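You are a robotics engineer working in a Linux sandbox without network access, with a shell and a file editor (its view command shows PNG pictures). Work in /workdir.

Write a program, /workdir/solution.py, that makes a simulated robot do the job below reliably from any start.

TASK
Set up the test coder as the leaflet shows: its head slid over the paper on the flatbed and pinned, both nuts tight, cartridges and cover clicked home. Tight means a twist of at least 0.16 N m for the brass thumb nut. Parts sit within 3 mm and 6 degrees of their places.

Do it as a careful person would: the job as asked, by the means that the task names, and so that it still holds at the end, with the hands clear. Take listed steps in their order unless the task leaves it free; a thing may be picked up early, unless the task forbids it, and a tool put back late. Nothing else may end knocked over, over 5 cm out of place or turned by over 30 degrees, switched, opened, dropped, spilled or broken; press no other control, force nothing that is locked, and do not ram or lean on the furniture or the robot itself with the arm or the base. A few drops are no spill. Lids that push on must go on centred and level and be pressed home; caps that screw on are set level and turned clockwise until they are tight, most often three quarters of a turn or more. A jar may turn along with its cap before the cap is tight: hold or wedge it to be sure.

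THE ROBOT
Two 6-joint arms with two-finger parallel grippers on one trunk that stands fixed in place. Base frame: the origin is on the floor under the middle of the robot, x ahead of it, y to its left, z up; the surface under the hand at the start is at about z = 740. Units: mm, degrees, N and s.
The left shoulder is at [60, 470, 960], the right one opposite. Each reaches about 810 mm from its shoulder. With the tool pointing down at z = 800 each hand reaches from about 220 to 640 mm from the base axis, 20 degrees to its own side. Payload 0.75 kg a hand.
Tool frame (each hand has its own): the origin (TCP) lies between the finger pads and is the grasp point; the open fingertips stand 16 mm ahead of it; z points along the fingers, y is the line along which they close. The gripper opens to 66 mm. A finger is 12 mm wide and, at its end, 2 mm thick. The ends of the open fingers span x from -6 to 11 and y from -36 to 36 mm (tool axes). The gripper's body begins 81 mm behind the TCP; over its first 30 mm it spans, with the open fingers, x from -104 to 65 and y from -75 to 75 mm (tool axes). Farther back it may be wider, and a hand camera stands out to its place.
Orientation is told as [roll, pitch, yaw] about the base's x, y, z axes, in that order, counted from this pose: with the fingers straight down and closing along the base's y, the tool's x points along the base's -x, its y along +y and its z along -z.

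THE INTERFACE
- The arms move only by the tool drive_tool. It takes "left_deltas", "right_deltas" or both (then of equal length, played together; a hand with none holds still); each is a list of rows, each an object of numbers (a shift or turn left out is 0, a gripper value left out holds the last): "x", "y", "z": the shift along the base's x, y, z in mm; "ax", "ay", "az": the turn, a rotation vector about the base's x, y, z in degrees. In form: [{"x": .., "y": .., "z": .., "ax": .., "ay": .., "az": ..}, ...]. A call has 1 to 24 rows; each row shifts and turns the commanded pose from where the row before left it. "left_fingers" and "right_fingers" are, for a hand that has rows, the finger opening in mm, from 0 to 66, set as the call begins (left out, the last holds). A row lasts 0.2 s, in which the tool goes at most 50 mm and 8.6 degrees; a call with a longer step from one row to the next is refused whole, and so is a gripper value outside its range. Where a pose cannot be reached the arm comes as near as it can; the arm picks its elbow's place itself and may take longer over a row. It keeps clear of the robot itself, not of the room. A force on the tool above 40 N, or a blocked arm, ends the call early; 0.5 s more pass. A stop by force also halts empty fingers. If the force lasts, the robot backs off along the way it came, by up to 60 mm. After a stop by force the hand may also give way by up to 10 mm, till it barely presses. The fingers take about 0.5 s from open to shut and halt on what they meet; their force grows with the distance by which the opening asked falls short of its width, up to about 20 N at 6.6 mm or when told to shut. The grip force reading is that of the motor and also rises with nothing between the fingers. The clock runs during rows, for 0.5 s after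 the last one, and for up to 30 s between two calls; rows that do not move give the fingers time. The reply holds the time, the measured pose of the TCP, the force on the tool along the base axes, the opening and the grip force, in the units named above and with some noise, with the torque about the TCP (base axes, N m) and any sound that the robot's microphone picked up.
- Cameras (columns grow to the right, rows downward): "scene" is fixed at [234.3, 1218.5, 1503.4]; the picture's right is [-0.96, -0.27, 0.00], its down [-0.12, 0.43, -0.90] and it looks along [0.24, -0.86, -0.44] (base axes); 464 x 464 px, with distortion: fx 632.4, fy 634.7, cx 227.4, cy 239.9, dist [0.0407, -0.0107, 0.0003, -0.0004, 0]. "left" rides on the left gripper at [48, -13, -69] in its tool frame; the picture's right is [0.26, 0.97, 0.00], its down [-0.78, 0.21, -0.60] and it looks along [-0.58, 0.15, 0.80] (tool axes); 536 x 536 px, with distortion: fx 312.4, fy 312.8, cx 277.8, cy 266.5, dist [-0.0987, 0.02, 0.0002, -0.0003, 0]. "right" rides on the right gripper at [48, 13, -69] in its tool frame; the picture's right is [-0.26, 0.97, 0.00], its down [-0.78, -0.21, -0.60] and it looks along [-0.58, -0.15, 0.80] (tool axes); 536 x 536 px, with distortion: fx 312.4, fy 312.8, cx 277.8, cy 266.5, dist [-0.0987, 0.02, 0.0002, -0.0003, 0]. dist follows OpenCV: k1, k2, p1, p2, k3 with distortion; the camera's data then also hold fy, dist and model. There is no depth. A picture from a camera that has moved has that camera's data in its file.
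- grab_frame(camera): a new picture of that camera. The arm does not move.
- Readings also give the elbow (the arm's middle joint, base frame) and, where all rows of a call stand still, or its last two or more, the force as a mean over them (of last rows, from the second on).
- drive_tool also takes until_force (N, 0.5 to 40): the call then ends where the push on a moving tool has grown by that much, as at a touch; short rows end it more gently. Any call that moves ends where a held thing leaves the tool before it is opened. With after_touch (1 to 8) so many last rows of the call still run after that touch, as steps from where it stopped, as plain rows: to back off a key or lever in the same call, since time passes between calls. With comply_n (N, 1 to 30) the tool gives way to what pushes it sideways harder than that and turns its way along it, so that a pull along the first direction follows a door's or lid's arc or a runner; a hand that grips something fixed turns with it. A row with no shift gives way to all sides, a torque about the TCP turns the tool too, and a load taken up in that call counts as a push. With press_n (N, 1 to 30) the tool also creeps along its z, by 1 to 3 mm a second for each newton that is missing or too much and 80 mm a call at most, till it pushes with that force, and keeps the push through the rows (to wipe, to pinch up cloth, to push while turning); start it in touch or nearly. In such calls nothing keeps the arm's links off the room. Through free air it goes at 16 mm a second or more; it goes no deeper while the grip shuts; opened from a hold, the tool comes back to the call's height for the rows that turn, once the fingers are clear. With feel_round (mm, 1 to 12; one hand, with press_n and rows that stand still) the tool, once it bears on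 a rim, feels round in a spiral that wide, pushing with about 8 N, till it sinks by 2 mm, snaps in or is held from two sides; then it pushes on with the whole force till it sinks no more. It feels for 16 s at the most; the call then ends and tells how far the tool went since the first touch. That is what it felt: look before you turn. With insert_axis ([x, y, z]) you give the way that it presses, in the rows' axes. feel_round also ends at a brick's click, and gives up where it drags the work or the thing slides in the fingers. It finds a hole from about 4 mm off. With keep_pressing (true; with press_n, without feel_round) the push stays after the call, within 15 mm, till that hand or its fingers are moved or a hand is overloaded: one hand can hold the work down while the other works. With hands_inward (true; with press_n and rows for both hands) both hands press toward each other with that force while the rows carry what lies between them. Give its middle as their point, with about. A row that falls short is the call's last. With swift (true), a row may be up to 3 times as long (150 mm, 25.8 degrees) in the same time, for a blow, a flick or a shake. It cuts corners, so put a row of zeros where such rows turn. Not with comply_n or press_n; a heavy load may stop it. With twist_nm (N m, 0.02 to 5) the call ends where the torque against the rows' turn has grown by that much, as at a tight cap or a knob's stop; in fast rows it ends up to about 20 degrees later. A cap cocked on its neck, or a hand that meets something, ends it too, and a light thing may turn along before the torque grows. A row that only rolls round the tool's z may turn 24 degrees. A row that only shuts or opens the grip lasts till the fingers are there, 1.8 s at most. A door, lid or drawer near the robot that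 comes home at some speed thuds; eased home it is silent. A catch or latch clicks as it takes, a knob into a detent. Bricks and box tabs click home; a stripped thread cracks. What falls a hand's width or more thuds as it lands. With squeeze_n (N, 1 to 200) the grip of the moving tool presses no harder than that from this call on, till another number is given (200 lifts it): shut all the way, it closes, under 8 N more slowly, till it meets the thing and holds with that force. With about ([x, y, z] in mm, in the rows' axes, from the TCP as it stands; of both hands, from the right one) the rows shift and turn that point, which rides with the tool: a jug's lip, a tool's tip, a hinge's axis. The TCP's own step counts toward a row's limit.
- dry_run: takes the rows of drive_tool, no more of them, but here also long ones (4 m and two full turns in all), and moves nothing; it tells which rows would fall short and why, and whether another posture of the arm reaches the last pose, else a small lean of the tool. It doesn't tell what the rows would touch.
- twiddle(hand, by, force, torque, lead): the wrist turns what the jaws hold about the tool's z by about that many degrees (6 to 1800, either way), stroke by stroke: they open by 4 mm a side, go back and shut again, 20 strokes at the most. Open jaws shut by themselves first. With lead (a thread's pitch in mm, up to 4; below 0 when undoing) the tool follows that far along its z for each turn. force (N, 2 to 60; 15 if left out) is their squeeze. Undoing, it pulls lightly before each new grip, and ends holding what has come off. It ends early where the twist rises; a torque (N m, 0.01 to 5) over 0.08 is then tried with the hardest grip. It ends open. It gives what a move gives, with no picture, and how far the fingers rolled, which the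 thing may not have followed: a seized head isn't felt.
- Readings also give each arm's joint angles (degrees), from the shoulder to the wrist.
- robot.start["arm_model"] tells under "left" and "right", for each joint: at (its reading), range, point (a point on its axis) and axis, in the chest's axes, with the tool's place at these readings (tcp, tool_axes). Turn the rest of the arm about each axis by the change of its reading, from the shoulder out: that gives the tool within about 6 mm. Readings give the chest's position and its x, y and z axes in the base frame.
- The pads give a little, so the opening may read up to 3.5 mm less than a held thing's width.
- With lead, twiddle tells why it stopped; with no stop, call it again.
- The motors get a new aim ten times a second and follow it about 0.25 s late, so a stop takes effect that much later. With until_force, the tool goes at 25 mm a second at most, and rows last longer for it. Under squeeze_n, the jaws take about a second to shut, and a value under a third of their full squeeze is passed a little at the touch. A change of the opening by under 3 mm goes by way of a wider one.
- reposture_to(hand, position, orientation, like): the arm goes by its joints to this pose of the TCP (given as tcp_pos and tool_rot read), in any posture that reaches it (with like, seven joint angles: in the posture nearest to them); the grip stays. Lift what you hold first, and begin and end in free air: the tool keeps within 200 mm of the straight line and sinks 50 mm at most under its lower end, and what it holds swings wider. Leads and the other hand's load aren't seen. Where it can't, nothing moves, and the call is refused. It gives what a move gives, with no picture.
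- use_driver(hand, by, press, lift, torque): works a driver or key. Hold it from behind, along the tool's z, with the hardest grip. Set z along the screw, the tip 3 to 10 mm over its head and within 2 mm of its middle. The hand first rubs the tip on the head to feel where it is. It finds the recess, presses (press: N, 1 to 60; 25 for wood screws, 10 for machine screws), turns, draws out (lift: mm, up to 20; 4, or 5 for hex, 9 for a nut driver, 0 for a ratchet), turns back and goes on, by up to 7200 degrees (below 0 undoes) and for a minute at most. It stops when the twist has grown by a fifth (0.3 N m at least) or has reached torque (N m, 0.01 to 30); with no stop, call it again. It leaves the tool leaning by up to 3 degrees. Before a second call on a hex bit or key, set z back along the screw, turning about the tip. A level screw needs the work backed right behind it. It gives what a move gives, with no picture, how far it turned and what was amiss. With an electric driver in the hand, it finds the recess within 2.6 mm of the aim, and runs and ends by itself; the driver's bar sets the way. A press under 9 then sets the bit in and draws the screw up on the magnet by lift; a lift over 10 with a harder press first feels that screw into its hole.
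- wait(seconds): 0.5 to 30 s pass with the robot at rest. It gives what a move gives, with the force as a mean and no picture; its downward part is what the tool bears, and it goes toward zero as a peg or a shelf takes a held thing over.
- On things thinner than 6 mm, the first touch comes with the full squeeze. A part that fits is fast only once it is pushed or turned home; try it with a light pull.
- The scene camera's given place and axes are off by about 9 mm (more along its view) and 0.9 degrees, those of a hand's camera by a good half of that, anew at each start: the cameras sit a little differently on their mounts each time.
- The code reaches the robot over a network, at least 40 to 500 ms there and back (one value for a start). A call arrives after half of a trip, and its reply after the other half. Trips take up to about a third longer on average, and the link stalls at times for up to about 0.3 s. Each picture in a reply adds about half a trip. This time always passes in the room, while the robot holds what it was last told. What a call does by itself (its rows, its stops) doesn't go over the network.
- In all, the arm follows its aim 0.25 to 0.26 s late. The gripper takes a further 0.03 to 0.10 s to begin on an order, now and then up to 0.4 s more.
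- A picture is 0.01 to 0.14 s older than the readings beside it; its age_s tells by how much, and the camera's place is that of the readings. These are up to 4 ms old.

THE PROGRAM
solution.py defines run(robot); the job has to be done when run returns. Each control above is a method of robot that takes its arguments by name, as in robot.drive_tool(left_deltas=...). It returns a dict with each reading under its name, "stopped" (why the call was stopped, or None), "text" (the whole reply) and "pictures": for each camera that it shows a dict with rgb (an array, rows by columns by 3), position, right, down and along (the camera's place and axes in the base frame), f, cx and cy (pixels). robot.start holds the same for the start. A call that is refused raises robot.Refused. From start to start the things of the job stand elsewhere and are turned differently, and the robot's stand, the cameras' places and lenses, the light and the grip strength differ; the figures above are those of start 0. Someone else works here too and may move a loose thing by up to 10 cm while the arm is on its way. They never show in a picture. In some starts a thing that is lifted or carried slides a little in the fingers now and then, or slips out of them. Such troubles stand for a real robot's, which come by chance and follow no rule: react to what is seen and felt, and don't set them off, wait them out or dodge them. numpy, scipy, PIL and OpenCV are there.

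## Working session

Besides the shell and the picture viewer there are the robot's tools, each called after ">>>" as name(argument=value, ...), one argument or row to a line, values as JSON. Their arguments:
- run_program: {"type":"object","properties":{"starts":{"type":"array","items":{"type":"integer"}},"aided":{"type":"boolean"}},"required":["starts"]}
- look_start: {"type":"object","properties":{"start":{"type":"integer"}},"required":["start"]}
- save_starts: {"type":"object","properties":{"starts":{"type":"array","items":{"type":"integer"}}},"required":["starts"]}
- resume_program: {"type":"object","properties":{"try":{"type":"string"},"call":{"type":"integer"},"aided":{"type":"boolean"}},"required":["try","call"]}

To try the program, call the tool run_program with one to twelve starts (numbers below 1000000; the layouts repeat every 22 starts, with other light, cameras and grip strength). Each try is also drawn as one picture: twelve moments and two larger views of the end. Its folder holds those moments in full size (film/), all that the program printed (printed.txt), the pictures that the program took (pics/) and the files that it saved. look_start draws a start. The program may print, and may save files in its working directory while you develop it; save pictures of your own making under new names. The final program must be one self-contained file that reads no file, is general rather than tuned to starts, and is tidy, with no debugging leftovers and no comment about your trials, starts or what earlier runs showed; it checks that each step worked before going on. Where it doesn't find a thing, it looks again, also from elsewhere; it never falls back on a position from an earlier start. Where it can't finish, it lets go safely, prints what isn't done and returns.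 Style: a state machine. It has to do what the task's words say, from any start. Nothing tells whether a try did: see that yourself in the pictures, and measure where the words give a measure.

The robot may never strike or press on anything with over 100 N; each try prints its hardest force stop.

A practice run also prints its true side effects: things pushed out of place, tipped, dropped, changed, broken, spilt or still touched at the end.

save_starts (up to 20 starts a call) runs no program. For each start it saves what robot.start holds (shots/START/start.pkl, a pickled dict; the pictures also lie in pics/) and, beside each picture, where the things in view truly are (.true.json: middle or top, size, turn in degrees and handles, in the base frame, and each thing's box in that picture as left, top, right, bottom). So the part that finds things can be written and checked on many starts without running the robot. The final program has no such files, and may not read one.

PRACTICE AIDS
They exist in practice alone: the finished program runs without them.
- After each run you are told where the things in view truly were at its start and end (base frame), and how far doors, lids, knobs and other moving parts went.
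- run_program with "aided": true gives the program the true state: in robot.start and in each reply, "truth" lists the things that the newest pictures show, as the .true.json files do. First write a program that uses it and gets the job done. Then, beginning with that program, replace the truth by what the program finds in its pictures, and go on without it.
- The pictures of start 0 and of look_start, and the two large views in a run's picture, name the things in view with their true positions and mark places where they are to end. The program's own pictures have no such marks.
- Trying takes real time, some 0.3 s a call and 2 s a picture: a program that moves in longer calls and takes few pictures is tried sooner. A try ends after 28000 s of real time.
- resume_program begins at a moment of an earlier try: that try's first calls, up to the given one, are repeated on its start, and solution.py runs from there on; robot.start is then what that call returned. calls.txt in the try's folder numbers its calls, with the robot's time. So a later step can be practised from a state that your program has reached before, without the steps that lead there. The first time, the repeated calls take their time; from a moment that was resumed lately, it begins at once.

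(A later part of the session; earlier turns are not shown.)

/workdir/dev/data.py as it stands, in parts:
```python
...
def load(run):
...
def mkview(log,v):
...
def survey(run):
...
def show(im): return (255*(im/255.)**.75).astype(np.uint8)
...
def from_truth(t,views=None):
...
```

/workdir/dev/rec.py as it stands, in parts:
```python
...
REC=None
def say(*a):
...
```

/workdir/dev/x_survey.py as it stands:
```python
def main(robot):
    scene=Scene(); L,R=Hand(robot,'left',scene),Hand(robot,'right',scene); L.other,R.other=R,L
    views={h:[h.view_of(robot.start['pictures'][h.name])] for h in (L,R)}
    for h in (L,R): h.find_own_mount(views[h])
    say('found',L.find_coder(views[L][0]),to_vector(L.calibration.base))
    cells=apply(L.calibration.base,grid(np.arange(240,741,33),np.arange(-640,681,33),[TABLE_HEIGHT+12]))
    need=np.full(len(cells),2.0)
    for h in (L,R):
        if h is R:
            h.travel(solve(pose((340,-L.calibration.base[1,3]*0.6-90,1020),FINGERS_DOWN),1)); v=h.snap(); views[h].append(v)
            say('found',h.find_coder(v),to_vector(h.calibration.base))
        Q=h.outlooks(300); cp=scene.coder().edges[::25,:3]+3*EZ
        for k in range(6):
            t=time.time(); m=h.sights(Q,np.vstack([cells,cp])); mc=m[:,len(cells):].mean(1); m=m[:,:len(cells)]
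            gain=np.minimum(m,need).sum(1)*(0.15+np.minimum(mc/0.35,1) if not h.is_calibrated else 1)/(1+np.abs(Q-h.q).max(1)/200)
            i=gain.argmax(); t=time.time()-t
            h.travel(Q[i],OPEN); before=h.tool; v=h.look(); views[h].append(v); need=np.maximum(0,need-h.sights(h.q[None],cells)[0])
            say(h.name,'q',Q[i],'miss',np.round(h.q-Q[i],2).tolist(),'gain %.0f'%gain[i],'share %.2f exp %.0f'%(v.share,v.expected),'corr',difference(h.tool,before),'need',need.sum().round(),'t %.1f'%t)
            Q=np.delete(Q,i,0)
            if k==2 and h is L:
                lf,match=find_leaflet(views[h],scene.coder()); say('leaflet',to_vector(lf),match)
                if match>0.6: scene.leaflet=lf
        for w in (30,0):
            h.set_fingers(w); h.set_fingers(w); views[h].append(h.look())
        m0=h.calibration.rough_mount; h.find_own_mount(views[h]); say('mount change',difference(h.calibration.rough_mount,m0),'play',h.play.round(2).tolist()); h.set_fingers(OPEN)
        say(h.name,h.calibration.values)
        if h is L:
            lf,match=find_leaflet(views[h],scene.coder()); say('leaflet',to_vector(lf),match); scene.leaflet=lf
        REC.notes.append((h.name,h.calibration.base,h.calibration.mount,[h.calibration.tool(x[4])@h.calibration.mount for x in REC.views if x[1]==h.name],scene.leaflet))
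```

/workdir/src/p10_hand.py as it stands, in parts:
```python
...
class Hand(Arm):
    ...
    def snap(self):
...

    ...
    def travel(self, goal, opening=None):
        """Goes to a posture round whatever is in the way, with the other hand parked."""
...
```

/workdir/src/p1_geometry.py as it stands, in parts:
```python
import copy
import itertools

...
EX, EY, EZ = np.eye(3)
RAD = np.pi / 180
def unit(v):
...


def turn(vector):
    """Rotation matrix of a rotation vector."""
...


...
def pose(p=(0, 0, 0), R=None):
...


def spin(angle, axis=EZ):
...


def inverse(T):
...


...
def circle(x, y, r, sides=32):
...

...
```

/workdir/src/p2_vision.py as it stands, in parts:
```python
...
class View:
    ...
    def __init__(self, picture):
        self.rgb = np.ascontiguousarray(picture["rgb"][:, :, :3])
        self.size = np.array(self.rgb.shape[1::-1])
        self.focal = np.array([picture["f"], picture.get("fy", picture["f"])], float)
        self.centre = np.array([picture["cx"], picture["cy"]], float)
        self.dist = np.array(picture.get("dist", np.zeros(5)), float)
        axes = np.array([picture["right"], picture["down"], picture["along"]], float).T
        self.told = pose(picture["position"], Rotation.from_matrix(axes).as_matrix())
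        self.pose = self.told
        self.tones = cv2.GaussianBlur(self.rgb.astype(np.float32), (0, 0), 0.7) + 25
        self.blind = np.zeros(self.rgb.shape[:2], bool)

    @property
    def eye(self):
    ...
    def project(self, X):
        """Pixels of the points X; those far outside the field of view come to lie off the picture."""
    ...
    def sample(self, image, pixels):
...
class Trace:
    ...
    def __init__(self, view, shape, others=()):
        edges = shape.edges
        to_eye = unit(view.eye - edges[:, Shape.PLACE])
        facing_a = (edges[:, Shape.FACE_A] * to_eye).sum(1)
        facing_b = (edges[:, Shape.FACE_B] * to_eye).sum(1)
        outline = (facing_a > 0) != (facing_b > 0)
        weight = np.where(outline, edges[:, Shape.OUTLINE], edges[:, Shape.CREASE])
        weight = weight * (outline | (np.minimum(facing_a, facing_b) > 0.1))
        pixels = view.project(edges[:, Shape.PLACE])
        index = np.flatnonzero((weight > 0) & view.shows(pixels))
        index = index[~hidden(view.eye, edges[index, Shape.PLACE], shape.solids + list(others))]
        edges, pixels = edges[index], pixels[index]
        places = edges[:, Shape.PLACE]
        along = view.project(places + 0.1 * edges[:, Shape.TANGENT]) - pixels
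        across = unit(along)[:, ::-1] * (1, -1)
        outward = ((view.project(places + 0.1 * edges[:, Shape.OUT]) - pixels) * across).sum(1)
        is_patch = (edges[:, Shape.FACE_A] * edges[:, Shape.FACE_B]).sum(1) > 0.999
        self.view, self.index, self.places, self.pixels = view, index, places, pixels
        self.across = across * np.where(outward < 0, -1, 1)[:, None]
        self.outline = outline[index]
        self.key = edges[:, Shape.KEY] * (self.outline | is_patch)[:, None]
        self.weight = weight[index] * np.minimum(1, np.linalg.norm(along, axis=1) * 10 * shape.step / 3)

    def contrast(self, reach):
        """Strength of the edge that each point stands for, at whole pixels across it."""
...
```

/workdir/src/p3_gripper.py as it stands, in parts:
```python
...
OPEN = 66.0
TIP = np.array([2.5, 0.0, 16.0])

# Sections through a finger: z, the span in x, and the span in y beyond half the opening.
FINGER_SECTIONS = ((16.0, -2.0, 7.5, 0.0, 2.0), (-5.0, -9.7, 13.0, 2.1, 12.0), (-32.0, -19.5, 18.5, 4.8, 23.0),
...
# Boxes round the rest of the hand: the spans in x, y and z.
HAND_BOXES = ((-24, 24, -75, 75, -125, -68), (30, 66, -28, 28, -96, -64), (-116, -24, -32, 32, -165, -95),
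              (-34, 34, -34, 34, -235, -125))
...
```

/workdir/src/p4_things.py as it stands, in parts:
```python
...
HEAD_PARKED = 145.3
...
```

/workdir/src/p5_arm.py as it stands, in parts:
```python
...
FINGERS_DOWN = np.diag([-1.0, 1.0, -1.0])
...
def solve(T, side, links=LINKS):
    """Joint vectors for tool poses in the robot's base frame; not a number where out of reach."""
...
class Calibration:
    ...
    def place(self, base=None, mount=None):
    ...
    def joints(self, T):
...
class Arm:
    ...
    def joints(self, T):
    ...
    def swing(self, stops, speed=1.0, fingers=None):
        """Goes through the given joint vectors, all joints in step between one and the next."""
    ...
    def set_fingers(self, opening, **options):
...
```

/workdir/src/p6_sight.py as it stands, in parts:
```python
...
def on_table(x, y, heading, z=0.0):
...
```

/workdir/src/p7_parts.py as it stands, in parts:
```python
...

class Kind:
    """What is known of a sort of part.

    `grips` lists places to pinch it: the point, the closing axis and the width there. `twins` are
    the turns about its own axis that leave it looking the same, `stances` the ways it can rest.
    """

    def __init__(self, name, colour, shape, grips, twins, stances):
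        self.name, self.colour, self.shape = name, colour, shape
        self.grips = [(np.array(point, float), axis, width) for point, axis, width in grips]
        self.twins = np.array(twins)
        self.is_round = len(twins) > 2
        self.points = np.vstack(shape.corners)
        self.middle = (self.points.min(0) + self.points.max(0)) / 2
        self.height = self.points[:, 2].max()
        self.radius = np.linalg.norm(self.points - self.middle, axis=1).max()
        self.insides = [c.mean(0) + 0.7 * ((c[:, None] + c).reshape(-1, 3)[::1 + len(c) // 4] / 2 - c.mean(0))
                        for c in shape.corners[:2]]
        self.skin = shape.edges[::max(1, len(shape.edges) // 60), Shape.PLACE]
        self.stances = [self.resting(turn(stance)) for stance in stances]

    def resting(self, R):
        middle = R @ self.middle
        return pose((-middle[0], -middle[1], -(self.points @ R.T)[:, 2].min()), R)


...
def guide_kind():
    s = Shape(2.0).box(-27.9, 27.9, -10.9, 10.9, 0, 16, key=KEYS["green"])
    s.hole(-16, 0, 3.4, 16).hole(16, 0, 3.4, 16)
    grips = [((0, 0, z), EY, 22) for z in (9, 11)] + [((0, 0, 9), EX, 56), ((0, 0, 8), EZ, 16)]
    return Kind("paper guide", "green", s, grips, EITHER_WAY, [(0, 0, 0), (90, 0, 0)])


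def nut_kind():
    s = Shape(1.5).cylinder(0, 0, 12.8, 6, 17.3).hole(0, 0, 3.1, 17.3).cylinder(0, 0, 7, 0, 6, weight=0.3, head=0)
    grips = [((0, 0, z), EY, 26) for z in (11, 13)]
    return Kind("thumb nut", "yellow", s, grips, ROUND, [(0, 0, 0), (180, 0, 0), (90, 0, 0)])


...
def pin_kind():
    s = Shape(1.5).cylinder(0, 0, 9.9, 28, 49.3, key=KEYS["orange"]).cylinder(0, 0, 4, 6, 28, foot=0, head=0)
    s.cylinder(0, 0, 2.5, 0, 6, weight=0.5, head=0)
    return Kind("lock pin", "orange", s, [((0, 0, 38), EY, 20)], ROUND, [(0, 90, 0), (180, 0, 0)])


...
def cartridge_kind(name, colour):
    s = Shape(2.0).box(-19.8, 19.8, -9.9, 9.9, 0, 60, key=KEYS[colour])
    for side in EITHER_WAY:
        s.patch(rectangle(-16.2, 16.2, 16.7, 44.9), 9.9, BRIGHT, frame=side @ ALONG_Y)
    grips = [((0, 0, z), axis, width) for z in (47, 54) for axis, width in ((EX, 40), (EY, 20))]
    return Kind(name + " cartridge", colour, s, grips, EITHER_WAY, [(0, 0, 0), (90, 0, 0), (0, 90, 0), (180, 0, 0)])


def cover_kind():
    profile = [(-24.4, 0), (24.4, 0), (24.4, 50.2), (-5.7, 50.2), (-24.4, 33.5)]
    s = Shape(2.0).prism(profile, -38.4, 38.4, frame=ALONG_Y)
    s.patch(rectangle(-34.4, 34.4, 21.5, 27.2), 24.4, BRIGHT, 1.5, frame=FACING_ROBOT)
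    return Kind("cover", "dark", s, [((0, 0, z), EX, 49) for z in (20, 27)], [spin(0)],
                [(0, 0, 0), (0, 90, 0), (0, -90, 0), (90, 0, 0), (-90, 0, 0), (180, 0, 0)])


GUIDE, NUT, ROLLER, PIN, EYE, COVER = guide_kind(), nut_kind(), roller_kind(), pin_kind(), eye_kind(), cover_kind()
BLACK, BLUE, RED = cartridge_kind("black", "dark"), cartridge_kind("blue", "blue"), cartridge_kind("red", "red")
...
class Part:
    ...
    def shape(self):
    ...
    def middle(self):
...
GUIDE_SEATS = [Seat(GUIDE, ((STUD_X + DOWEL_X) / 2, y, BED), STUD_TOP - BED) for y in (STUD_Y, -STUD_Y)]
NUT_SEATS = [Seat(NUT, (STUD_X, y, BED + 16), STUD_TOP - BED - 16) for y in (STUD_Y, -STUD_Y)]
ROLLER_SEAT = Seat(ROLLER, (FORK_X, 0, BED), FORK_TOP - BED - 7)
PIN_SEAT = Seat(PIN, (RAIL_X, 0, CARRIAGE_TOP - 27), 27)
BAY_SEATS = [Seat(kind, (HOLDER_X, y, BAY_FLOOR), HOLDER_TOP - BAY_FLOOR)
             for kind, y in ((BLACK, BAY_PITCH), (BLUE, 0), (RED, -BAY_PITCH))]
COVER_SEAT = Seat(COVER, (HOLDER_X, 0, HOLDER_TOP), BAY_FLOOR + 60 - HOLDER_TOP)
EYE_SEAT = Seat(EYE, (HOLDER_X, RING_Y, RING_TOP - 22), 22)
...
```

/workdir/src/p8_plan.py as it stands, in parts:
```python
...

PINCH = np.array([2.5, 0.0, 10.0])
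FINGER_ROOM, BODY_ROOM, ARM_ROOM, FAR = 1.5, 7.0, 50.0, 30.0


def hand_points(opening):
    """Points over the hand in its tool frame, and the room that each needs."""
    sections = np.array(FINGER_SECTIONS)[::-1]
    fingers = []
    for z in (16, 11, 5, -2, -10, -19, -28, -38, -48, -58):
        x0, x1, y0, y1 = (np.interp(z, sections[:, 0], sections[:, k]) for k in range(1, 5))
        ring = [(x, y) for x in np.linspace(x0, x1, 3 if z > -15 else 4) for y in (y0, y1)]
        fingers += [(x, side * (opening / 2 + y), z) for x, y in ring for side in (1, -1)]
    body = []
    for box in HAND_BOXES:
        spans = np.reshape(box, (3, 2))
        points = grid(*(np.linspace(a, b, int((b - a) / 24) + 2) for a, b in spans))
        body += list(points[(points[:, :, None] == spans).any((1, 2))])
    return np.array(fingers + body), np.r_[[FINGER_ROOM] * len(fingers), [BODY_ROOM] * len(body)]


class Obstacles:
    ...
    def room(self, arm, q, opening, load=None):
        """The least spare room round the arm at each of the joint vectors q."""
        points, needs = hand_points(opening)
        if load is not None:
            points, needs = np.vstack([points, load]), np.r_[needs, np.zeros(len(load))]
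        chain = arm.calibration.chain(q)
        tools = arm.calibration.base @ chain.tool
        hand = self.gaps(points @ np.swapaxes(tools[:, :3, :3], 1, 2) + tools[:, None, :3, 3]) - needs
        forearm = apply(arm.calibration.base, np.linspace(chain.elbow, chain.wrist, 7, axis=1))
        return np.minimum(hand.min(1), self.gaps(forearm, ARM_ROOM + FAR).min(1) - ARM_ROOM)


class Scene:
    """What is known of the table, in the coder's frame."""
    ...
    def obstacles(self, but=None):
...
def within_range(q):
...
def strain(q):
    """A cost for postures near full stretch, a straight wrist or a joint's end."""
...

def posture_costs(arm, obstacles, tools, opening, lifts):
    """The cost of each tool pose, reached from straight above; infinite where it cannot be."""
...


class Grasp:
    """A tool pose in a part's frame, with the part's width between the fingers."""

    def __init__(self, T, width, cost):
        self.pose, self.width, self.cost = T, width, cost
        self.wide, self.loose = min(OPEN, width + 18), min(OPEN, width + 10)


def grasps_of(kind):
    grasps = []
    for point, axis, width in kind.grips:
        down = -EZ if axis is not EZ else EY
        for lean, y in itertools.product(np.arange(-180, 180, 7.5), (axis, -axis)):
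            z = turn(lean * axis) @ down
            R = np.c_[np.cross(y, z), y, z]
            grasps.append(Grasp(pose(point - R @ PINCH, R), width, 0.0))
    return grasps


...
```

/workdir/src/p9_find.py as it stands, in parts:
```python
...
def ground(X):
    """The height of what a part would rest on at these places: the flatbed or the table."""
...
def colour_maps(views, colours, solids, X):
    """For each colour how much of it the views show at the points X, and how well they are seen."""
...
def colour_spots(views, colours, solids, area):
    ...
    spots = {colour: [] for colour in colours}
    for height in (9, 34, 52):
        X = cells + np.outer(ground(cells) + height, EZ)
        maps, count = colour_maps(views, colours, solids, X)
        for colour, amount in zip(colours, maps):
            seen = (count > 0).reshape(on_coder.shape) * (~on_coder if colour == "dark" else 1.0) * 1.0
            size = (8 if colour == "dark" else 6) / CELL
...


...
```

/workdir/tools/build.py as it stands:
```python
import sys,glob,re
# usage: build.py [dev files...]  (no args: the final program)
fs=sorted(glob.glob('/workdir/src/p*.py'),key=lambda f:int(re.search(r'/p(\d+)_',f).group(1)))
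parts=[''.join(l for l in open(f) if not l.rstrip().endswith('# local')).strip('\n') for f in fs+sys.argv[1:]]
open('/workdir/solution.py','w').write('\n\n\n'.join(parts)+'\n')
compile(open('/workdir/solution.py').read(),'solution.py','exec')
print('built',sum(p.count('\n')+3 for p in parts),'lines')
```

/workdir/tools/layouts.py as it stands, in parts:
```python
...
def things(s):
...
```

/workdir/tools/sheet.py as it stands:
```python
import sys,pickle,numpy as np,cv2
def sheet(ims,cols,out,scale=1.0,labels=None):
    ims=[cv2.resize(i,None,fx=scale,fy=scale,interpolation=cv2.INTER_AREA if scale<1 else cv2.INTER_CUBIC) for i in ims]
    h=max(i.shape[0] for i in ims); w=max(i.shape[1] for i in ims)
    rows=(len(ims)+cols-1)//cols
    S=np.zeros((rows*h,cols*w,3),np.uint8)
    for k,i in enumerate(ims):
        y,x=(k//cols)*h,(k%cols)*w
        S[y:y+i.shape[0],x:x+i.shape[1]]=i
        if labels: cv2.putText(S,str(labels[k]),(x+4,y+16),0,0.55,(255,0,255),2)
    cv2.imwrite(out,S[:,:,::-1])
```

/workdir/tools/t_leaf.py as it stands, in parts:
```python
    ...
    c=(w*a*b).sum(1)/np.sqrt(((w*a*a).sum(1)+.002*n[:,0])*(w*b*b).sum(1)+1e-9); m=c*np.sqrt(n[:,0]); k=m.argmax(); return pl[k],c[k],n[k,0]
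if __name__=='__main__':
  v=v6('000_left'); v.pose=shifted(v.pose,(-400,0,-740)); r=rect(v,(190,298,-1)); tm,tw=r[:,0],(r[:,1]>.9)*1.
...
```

View /workdir/view/a.png

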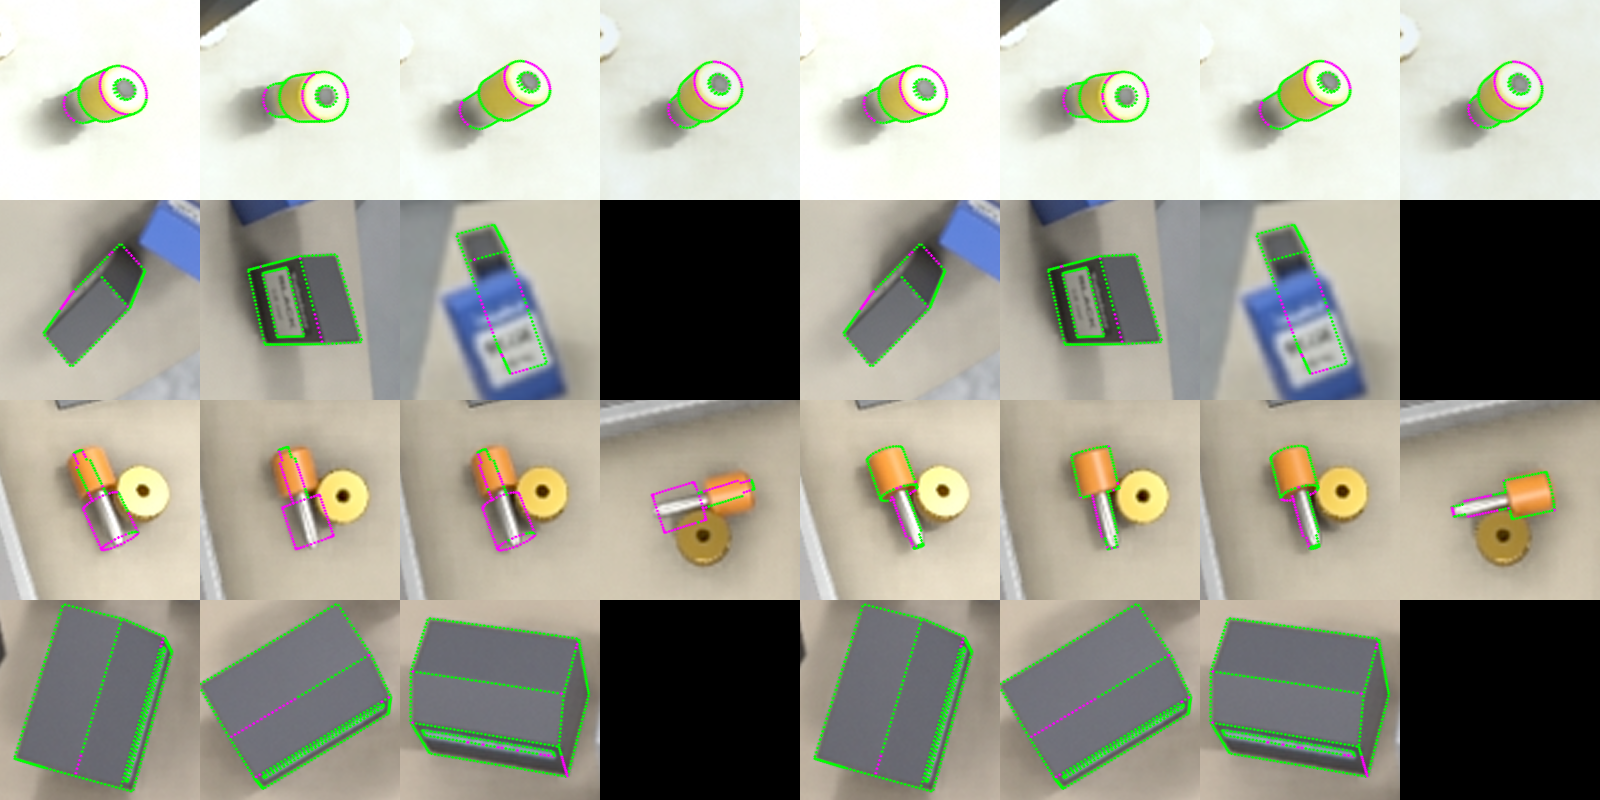

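```bash
cd /workdir; python3 - <<'E'
s=open('/workdir/src/p9_find.py').read()
s=s.replace('''    for height in (9, 34, 52):
        X = cells + np.outer(ground(cells) + height, EZ)
        maps, count = colour_maps(views, colours, solids, X)
        for colour, amount in zip(colours, maps):
''','''    for height, wanted in ((9, colours), (34, [colour for colour in colours if colour in ("yellow", "red", "blue")])):
        X = cells + np.outer(ground(cells) + height, EZ)
        maps, count = colour_maps(views if wanted else [], wanted, solids, X)
        for colour, amount in zip(wanted, maps):
''')
open('/workdir/src/p9_find.py','w').write(s)
s=open('/workdir/src/p2_vision.py').read()
s=s.replace('''        self.blind = np.zeros(self.rgb.shape[:2], bool)
''','''        self.glare = cv2.erode(np.minimum(1, np.maximum(0, self.tones.min(2) - 255) / 15), np.ones((3, 3)))
        self.blind = np.zeros(self.rgb.shape[:2], bool)
''')
s=s.replace('''shape.step / 3)
''','''shape.step / 3)
        self.weight *= 1 - 0.8 * view.glare[pixels[:, 1].astype(int), pixels[:, 0].astype(int)]
''')
open('/workdir/src/p2_vision.py','w').write(s)
s=open('/workdir/src/p3_gripper.py').read()
s=s.replace("(-116, -24, -32, 32, -165, -95)","(-116, -24, -32, 32, -165, -88)")
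open('/workdir/src/p3_gripper.py','w').write(s)
s=open('/workdir/src/p8_plan.py').read()
a=s.index("def posture_costs")
s=s[:a]+'''def reach_costs(arm, tools):
    """What it costs the arm to stand at each tool pose; infinite where it cannot."""
    q = arm.calibration.joints(tools)
    lean = np.arccos(np.clip(-tools[:, 2, 2], -1, 1)) / RAD
    return np.where(within_range(q) & (lean < 80), (lean / 30) ** 2 + strain(q), np.inf)


def way_costs(arm, obstacles, tools, opening, ways, load=None):
    """What it costs to come to each tool pose from the end of its way; infinite where it is barred."""
    stops = np.array([tools] * 3)
    stops[..., :3, 3] += np.multiply.outer((0, 0.45, 1), np.broadcast_to(ways, (len(tools), 3)))
    costs = np.maximum(reach_costs(arm, stops[0]), reach_costs(arm, stops[2]))
    q = arm.calibration.joints(stops)
    index = np.flatnonzero(np.isfinite(costs) & (np.ptp(q[:, :, 3:], axis=0).max(1) < 60))
    room = np.full(len(index), FAR)
    for postures in q:
        if len(index):
            room = np.minimum(room, obstacles.room(arm, postures[index], opening, load))
            index, room = index[room > 0], room[room > 0]
    result = np.full(len(tools), np.inf)
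    result[index] = costs[index] + 2 * np.exp(-room / 2) + 0.3 * np.exp(-room / 10)
    return result


class Move:
    """A tool pose at which a hand takes or leaves a part, and the way from there to free air."""

    def __init__(self, cost, hand=None, tool=None, way=None, opening=None, grasp=None, place=None):
        self.cost, self.hand, self.tool, self.way = cost, hand, tool, way
        self.opening, self.grasp, self.place = opening, grasp, place


NO_MOVE = Move(np.inf)


def cheapest(moves):
    return min(moves, key=lambda move: move.cost, default=NO_MOVE)


def pick_moves(hand, obstacles, kind, T, grasps, skews=((0, 0, 0),)):
    """For each grasp, the best way to take a part that lies at T.

    A skew turns the tool away from the grasp; the part then turns into it as the fingers shut.
    """
    best = [NO_MOVE] * len(grasps)
    places = T @ kind.twins
    aligned = places @ np.array([grasp.pose for grasp in grasps])[:, None]
    widths = np.array([grasp.width for grasp in grasps])
    for skew in skews:
        tools = aligned @ pose(PINCH, turn(skew)) @ pose(-PINCH)
        usable = (np.abs(aligned[..., 2, 1]) < kind.level_grip) & (tools[..., 2, 2] < -0.2)
        skewed = np.linalg.norm(skew) * RAD
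        for width, (spare, price), upward in itertools.product(set(widths), SPARE_OPENINGS, (False, True)):
            opening = width / np.cos(skewed) + spare + 20 * np.sin(skewed)
            least = price + (skewed / 0.25) ** 2 + 0.2 * upward + 2 * max(0, opening - spare + 12 - OPEN) / 6
            wanting = np.array([move.cost > least + grasp.cost + 1.0 for move, grasp in zip(best, grasps)])
            rows, columns = np.nonzero(usable & (wanting & (widths == width))[:, None])
            if len(rows) and opening - spare + 6 < OPEN and not (upward and skew[0]):
                chosen = tools[rows, columns]
                ways = HOVER * (np.tile(EZ, (len(rows), 1)) if upward else -chosen[:, :3, 2])
                costs = least + way_costs(hand, obstacles, chosen, min(opening, OPEN), ways)
                for k in np.flatnonzero(np.isfinite(costs)):
                    grasp = grasps[rows[k]]
                    if costs[k] + grasp.cost < best[rows[k]].cost:
                        best[rows[k]] = Move(costs[k] + grasp.cost, hand, chosen[k], ways[k], min(opening, OPEN), grasp,
                                             places[columns[k]])
    return best


def place_moves(hand, obstacles, places, grasps, lead):
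    """For each grasp, the best way to set a part down at one of the places, from straight above."""
    best = [NO_MOVE] * len(grasps)
    tools = places @ np.array([grasp.pose for grasp in grasps])[:, None]
    widths = np.array([grasp.width for grasp in grasps])
    way = (lead + 15) * EZ
    for width in set(widths):
        rows, columns = np.nonzero((tools[..., 2, 2] < -0.2) & (widths == width)[:, None])
        costs = way_costs(hand, obstacles, tools[rows, columns], width + LET_GO, way) if len(rows) else []
        for k in np.flatnonzero(np.isfinite(costs)):
            if costs[k] < best[rows[k]].cost:
                best[rows[k]] = Move(costs[k], hand, tools[rows[k], columns[k]], way, width + LET_GO, grasps[rows[k]],
                                     places[columns[k]])
    return best
'''
s=s.replace('''PINCH = np.array([2.5, 0.0, 10.0])
''','''HOVER, LET_GO = 45.0, 9.0
SPARE_OPENINGS = ((20, 0), (10, 1.0))
SKEWS = [(a, 0, b) for a in (0, 12, -12, 24, -24, 34, -34) for b in (0, 14, -14) if a or b]
''')
s=s.replace("def hand_points(opening):","@functools.lru_cache(64)\ndef hand_points(opening):").replace("points, needs = hand_points(opening)","points, needs = hand_points(round(opening))")
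open('/workdir/src/p8_plan.py','w').write(s)
s=open('/workdir/src/p1_geometry.py').read()
s=s.replace("import itertools","import functools\nimport itertools"); open('/workdir/src/p1_geometry.py','w').write(s)
s=open('/workdir/src/p3_gripper.py').read()
s=s.replace("TIP = np.array([2.5, 0.0, 16.0])\n","TIP = np.array([2.5, 0.0, 16.0])\nPINCH = np.array([2.5, 0.0, 10.0])\n"); open('/workdir/src/p3_gripper.py','w').write(s)
s=open('/workdir/src/p7_parts.py').read()
s=s.replace('''class Kind:''','''class Grasp:
    """A tool pose in a part's frame, with the part's width between the fingers."""

    def __init__(self, T, width, cost=0.0):
        self.pose, self.width, self.cost = T, width, cost


def grasps_round(point, axis, width, cost=0.0):
    """The grasps that pinch at the point along the axis, from every side."""
    grasps = []
    for lean, y in itertools.product(np.arange(-180, 180, 7.5), (axis, -axis)):
        z = turn(lean * axis) @ (EY if axis is EZ else -EZ)
        R = np.c_[np.cross(y, z), y, z]
        grasps.append(Grasp(pose(point - R @ PINCH, R), width, cost))
    return grasps


class Kind:''')
s=s.replace("`grips` lists places to pinch it: the point, the closing axis and the width there. `twins` are\n    the turns","`grips` lists places to pinch it: the point, the closing axis, the width there and a cost.\n    `twins` are the turns").replace("about its own axis that leave it looking the same, `stances` the ways it can rest.","about its axis that leave it the same, `stances` the ways it can rest.")
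s=s.replace("        self.grips = [(np.array(point, float), axis, width) for point, axis, width in grips]\n","        self.grasps = [grasp for grip in grips for grasp in grasps_round(*grip)]\n")
s=s.replace("        self.is_round = len(twins) > 2\n","        self.is_round = len(twins) > 2\n        self.level_grip = 0.14 if self.is_round else 0.7\n")
s=s.replace("grips = [((0, 0, z), EY, 22) for z in (9, 11)] + [((0, 0, 9), EX, 56), ((0, 0, 8), EZ, 16)]","grips = [((0, 0, 9.5), EY, 22), ((0, 0, 12.5), EY, 22, 1.5), ((0, 0, 9.5), EX, 56, 1.5), ((0, 0, 8), EZ, 16, 1)]\n    grips += [((x, 0, 11), EY, 22, 2.5) for x in (-18, 18)]")
s=s.replace("grips = [((0, 0, z), EY, 26) for z in (11, 13)]","grips = [((0, 0, 11.5), EY, 26), ((0, 0, 13.5), EY, 26, 1.5)]")
s=s.replace("grips = [((0, 0, z), axis, width) for z in (47, 54) for axis, width in ((EX, 40), (EY, 20))]","grips = [((0, 0, z), axis, width, cost) for z, cost in ((46, 0), (54, 1.5)) for axis, width in ((EX, 40), (EY, 20))]\n    grips += [((x, 0, 53), EY, 20, 3) for x in (-12, 12)]")
s=s.replace("[((0, 0, 38), EY, 20)]","[((0, 0, 38.5), EY, 20), ((0, 0, 44), EY, 20, 2)]")
s=s.replace("[((0, 0, z), EX, 49) for z in (20, 27)]","[((0, 0, 22), EX, 49), ((0, 0, 28), EX, 49, 0.7)] + [((0, y, 27), EX, 49, 3) for y in (-24, 24)]")
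s=s.replace('''    return Kind("cover", "dark", s, [((0, 0, 22)''','''    grips = [((0, 0, 22)''').replace('''for y in (-24, 24)], [spin(0)],
                [(0, 0, 0), (0, 90, 0),''','''for y in (-24, 24)]
    return Kind("cover", "dark", s, grips, [spin(0)],
                [(0, 0, 0), (0, 90, 0),''')
open('/workdir/src/p7_parts.py','w').write(s)
E
cat > dev/lay.py <<'E'
from data import *
from layouts import things
LF=[(285,337,-7.5),(243,307,-18),(285,283,6),(249,380,-4.5),(288,313,-6),(294,313,-10.5),(321,307,0),(303,390,-9),(237,294,6),(312,277,-6),(315,284,-3),(252,377,4.5),(276,397,-19.5),(273,360,-18),(243,386,-1.5),(186,390,1.5),(243,404,6),(276,353,-16.5),(267,360,-9),(255,263,0),(195,297,-1.5),(255,374,1.5)]
EXTRA={16:[('paper guide',248,212,-2)],18:[('lock pin',668,297,-37)]}
def layout(s):
    T=things(s)+[dict(name=n,centre=[x,y,750],yaw=a) for n,x,y,a in EXTRA.get(s,[])]; H=[t for t in T if t['name']=='coder head'][0]['centre']; M=np.array([H[0]-74,H[1]-147,740.])
    sc=Scene(); sc.leaflet=on_table(*LF[s%22]); sc.parts=[p for p in (from_truth({**t,'p':t['centre']-M}) for t in T) if p]; sc.table=np.array([[-165,325],[-550,650.]])
    for p,k in zip([p for p in sc.parts if p.kind is BLUE],np.roll([BLACK,BLUE,RED],s)): p.kind=k
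    rb=type('r',(),dict(start=pickle.load(open(f'/workdir/shots/{s}/start.pkl','rb'))))
    hands=[Hand(rb,h,sc) for h in('left','right')]
    for h in hands: h.calibration.place(pose(-M))
    return sc,hands,M
SEATS=GUIDE_SEATS+NUT_SEATS+[ROLLER_SEAT,PIN_SEAT]+BAY_SEATS+[COVER_SEAT,EYE_SEAT]
E
cat > tools/t_reach.py <<'E'
import sys; sys.path.insert(0,'/workdir/dev')
from lay import *
for s in map(int,sys.argv[1:]):
    sc,hands,M=layout(s); t=time.time(); out=''
    for seat in SEATS:
        k=seat.kind; sc.head_y=HEAD_PARKED if k in(GUIDE,NUT,ROLLER) else 0
        c=[p for p in sc.parts if p.kind is k and p.seat is None]
        if not c: out+=' ?'; continue
        p=max(c,key=lambda p:p.middle[1]); ob=sc.obstacles(p); best=np.inf; direct=np.inf
        for h in hands:
            a=pick_moves(h,ob,k,p.pose,k.grasps); b=place_moves(h,ob,seat.pose@k.twins,k.grasps,seat.lead)
            best=min(best,cheapest(a).cost); direct=min(direct,min(x.cost+y.cost for x,y in zip(a,b) if k is not NUT or x.grasp is None or x.grasp.pose[2,2]<-.999))
        out+=' %s%.0f'%(k.name.split()[-1][0].upper() if k is not COVER else 'V',direct) if direct<9 else ' %s(%.0f'%(k.name.split()[-1][0] if k is not COVER else 'v',best)
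        if best>6:
            m=cheapest(m for h in hands for m in pick_moves(h,ob,k,p.pose,k.grasps,SKEWS)); out+='>%.0f %s'%(m.cost,p.middle[:2])
        if direct>=9: out+=')'
        p.pose=seat.pose; p.seat=seat
    print(s,M[:2],out,round(time.time()-t),flush=True)
E
python3 tools/t_reach.py 0 1 2 3 4 5 6 7 8 9 10 > /tmp/o1 & python3 tools/t_reach.py 11 12 13 14 15 16 17 18 19 20 21 > /tmp/o2; wait; cat /tmp/o1 /tmp/o2
```

```text
0 [ 450. -150.]  G2 G2 n(1) n(1) R1 P7 c(0) c(0) c(inf>9 [190. 224.]) v(0) E1 8
1 [450. -50.]  G3 G2 n(4) N1 R1 P7 C3 C8 C6 V4 e(0) 7
2 [400.   0.]  g(inf>11 [ 263. -130.]) G2 n(0) N1 R1 P7 c(inf>inf [221. -31.]) C2 C3 V1 e(1) 9
3 [ 400. -200.]  G2 G3 n(1) N1 R1 p(inf>inf [200. 107.]) c(0) c(0) c(6>5 [272.  88.]) v(0) E1 10
4 [ 450. -100.]  G2 G2 N1 N1 R1 P8 C8 c(0) c(inf>inf [191. 119.]) v(0) e(0) 8
5 [400.   0.]  g(6>inf [ 321. -245.]) G2 n(1) N1 R1 P7 C1 C2 C3 V2 e(0) 9
6 [ 400. -100.]  G6 G2 N1 N1 R1 P7 C3 C5 c(inf>inf [230. 125.]) V4 E1 9
7 [400. -50.]  G3 G2 N1 N1 R1 p(inf>inf [198.  83.]) C2 C3 C6 V2 e(0) 9
8 [400.   0.]  G4 G2 n(1) N1 R1 P7 C1 C2 C3 V1 e(0) 8
9 [400. 100.]  G4 G2 n(0) N1 R1 P7 C1 C2 C1 V0 e(0) 9
10 [450. -50.]  G3 G2 n(2) N1 R1 P7 C2 C5 C8 v(0) E5 9
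11 [400.   0.]  G4 G2 n(0) n(1) R1 p(1) C1 C2 C3 V1 e(0) 9
12 [400.   0.]  G5 G2 n(0) N1 R1 P8 C1 C2 C1 V1 e(0) 9
13 [ 450. -150.]  G2 G2 N1 N1 R1 p(inf>inf [  64. -146.]) C1 c(0) C5 v(inf>1 [149. 340.]) E1 10
14 [ 400. -100.]  G6 G2 N1 N1 R1 p(inf>inf [199.  12.]) C5 C7 C7 V4 E1 9
15 [400.   0.]  G3 ? n(1) N1 R1 P7 C1 C2 c(inf>inf [205.  42.]) V1 e(0) 9
16 [400. 200.]  G2 g(inf>inf [ 248. -119.]) n(0) n(0) R4 p(1) C1 C1 C1 v(inf>2 [254.  23.]) E1 9
17 [400.   0.]  G3 G2 n(0) N1 R1 P7 C1 c(6) C3 V2 e(0) 9
18 [450. 100.]  g(1) G3 N1 n(0) R2 p(inf>inf [218. 197.]) C1 C1 C1 V0 e(0) 8
19 [400.   0.]  G3 G2 n(1) N1 R1 ? C1 C2 c(1) V1 e(0) 8
20 [400.   0.]  G8 G2 n(0) N1 R1 P7 C1 C2 C3 V1 e(0) 9
21 [ 400. -100.]  G4 G2 N1 N1 R1 P7 C3 C5 C7 V4 E1 9
```

```bash
cd /workdir; python3 - <<'E'
s=open('dev/x_survey.py').read()
s=s.replace("def main(robot):","def survey(robot,n=6):").replace("for k in range(6):","for k in range(n):").replace("for w in (30,0):","for w in (24,):")
s=s.replace("h.travel(solve(pose((340,-L.calibration.base[1,3]*0.6-90,1020),FINGERS_DOWN),1))","h.travel(solve(pose((330,min(-L.calibration.base[1,3]*0.6-90,-20),1020),FINGERS_DOWN),1))")
s+="    return scene,L,R,views\n"
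open('dev/x_survey.py','w').write(s)
E
cat > dev/x_hand.py <<'E'
def main(robot):
    scene,L,R,views=survey(robot,4)
    R.travel(solve(pose((380,-200,980),FINGERS_DOWN),1))
    z=unit((np.sin(15*RAD),-np.cos(15*RAD),0)); x=np.array([np.cos(15*RAD),np.sin(15*RAD),0]); T=pose((345,110,1075),np.c_[x,np.cross(z,x),z])
    q=solve(T,-1); say(q); L.swing([q]); n=len(REC.views); out=[]
    for a,w in ((0,66),(45,66),(90,66),(135,66),(180,66),(-45,66),(-90,66),(-135,66),(0,30),(180,30),(90,0),(0,0)):
        g=solve(pose((380,-200,980),turn(a*EZ)@FINGERS_DOWN),1)
        if abs(g[5])>172: continue
        R.swing([g],fingers=w); R.set_fingers(w); v=L.snap(); out.append((a,R.opening,inverse(R.tool)@v.pose))
    REC.notes.append(('hand',n,out))
E
python3 tools/build.py dev/rec.py dev/x_survey.py dev/x_hand.py
```

```text
built 1651 lines
```

>>> run_program(
  starts=[12],
  aided=true,
)

```text
start 12: the program ran to its end; ended at 132 s after 66 calls; force stops 0; side effects: none; picture: runs/012_start12/film.png
truly, at the start (base frame, mm): paper guide middle [615.0, -204.0, 748.0], turned -166.0 degrees; paper guide middle [470.0, -415.0, 748.0], turned -65.0 degrees; hold-down roller middle [462.0, -250.0, 760.0], turned -90.0 degrees; lock pin middle [346.0, -189.0, 750.0], turned 170.0 degrees; photo eye middle [328.0, -365.0, 764.0], turned -149.0 degrees; brass thumb nut middle [393.0, -243.0, 748.0], turned -15.0 degrees; brass thumb nut middle [379.0, -330.0, 748.0], turned -105.0 degrees; print cartridge middle [443.0, 314.0, 770.0], turned 179.0 degrees; print cartridge middle [375.0, 411.0, 770.0], turned 115.0 degrees; print cartridge middle [244.0, 1.0, 770.0], turned 0.0 degrees; head cover middle [529.0, 381.0, 765.0], turned -122.0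 degrees; coder head middle [474.0, 147.0, 807.0], slid to 0.0 (shut 0.0, open 215.0)
truly, at the end (base frame, mm): paper guide middle [615.0, -204.0, 748.0], turned -166.0 degrees; paper guide middle [470.0, -415.0, 748.0], turned -65.0 degrees; hold-down roller middle [462.0, -250.0, 760.0], turned -90.0 degrees; lock pin middle [346.0, -189.0, 750.0], turned 170.0 degrees; photo eye middle [328.0, -365.0, 764.0], turned -149.0 degrees; brass thumb nut middle [393.0, -243.0, 748.0], turned -15.0 degrees; brass thumb nut middle [379.0, -330.0, 748.0], turned -105.0 degrees; print cartridge middle [443.0, 314.0, 770.0], turned 179.0 degrees; print cartridge middle [375.0, 411.0, 770.0], turned 115.0 degrees; print cartridge middle [244.0, 1.0, 770.0], turned 0.0 degrees; head cover middle [529.0, 381.0, 765.0], turned -122.0 degrees; coder head middle [474.0, 147.0, 807.0], slid to 0.0 (shut 0.0, open 215.0)
truly, parts that move: coder head slides from 0 (shut) to 215 (open) mm: 0 at the start, 0 to 0 on the way, 0 at the end
calls 67 pics 24 real 100 cpu 35
```

```bash
cd /workdir; cat > tools/t_hand.py <<'E'
import sys; sys.path.insert(0,'/workdir/dev')
from data import *
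log,notes,vs=load('012_start12'); _,n,out=notes[-1]; ims=[]; V=[]
for (a,w,T),v in zip(out,vs[n:]):
    view=mkview(log,v); view.pose=T; V.append((a,w,view))
    e=unit(view.eye*(1,1,0)); u=np.cross(EZ,e); k=np.argmax(np.abs(u)); 
    us=np.arange(-130,130,.6); zs=np.arange(-230,30,.6); X=us[None,:,None]*u+zs[:,None,None]*EZ
    im=show(np.clip(view.sample(view.rgb,view.project(X))*1.6,0,255))
    for z in range(-220,30,20):
        cv2.putText(im,str(z),(0,int((z+230)/.6)+4),0,.35,(255,255,0))
        for x in range(-120,130,20): cv2.circle(im,(int((x+130)/.6),int((z+230)/.6)),1,(255,0,255) if x else (0,255,0),-1)
    cv2.putText(im,'right=%s d=%.0f'%(u[:2],np.linalg.norm(view.eye[:2])),(150,12),0,.45,(255,255,0)); ims.append(im)
if __name__=='__main__': sheet(ims,4,'/workdir/view/a.png')
E
python3 tools/t_hand.py
```

```text
(no output)
```

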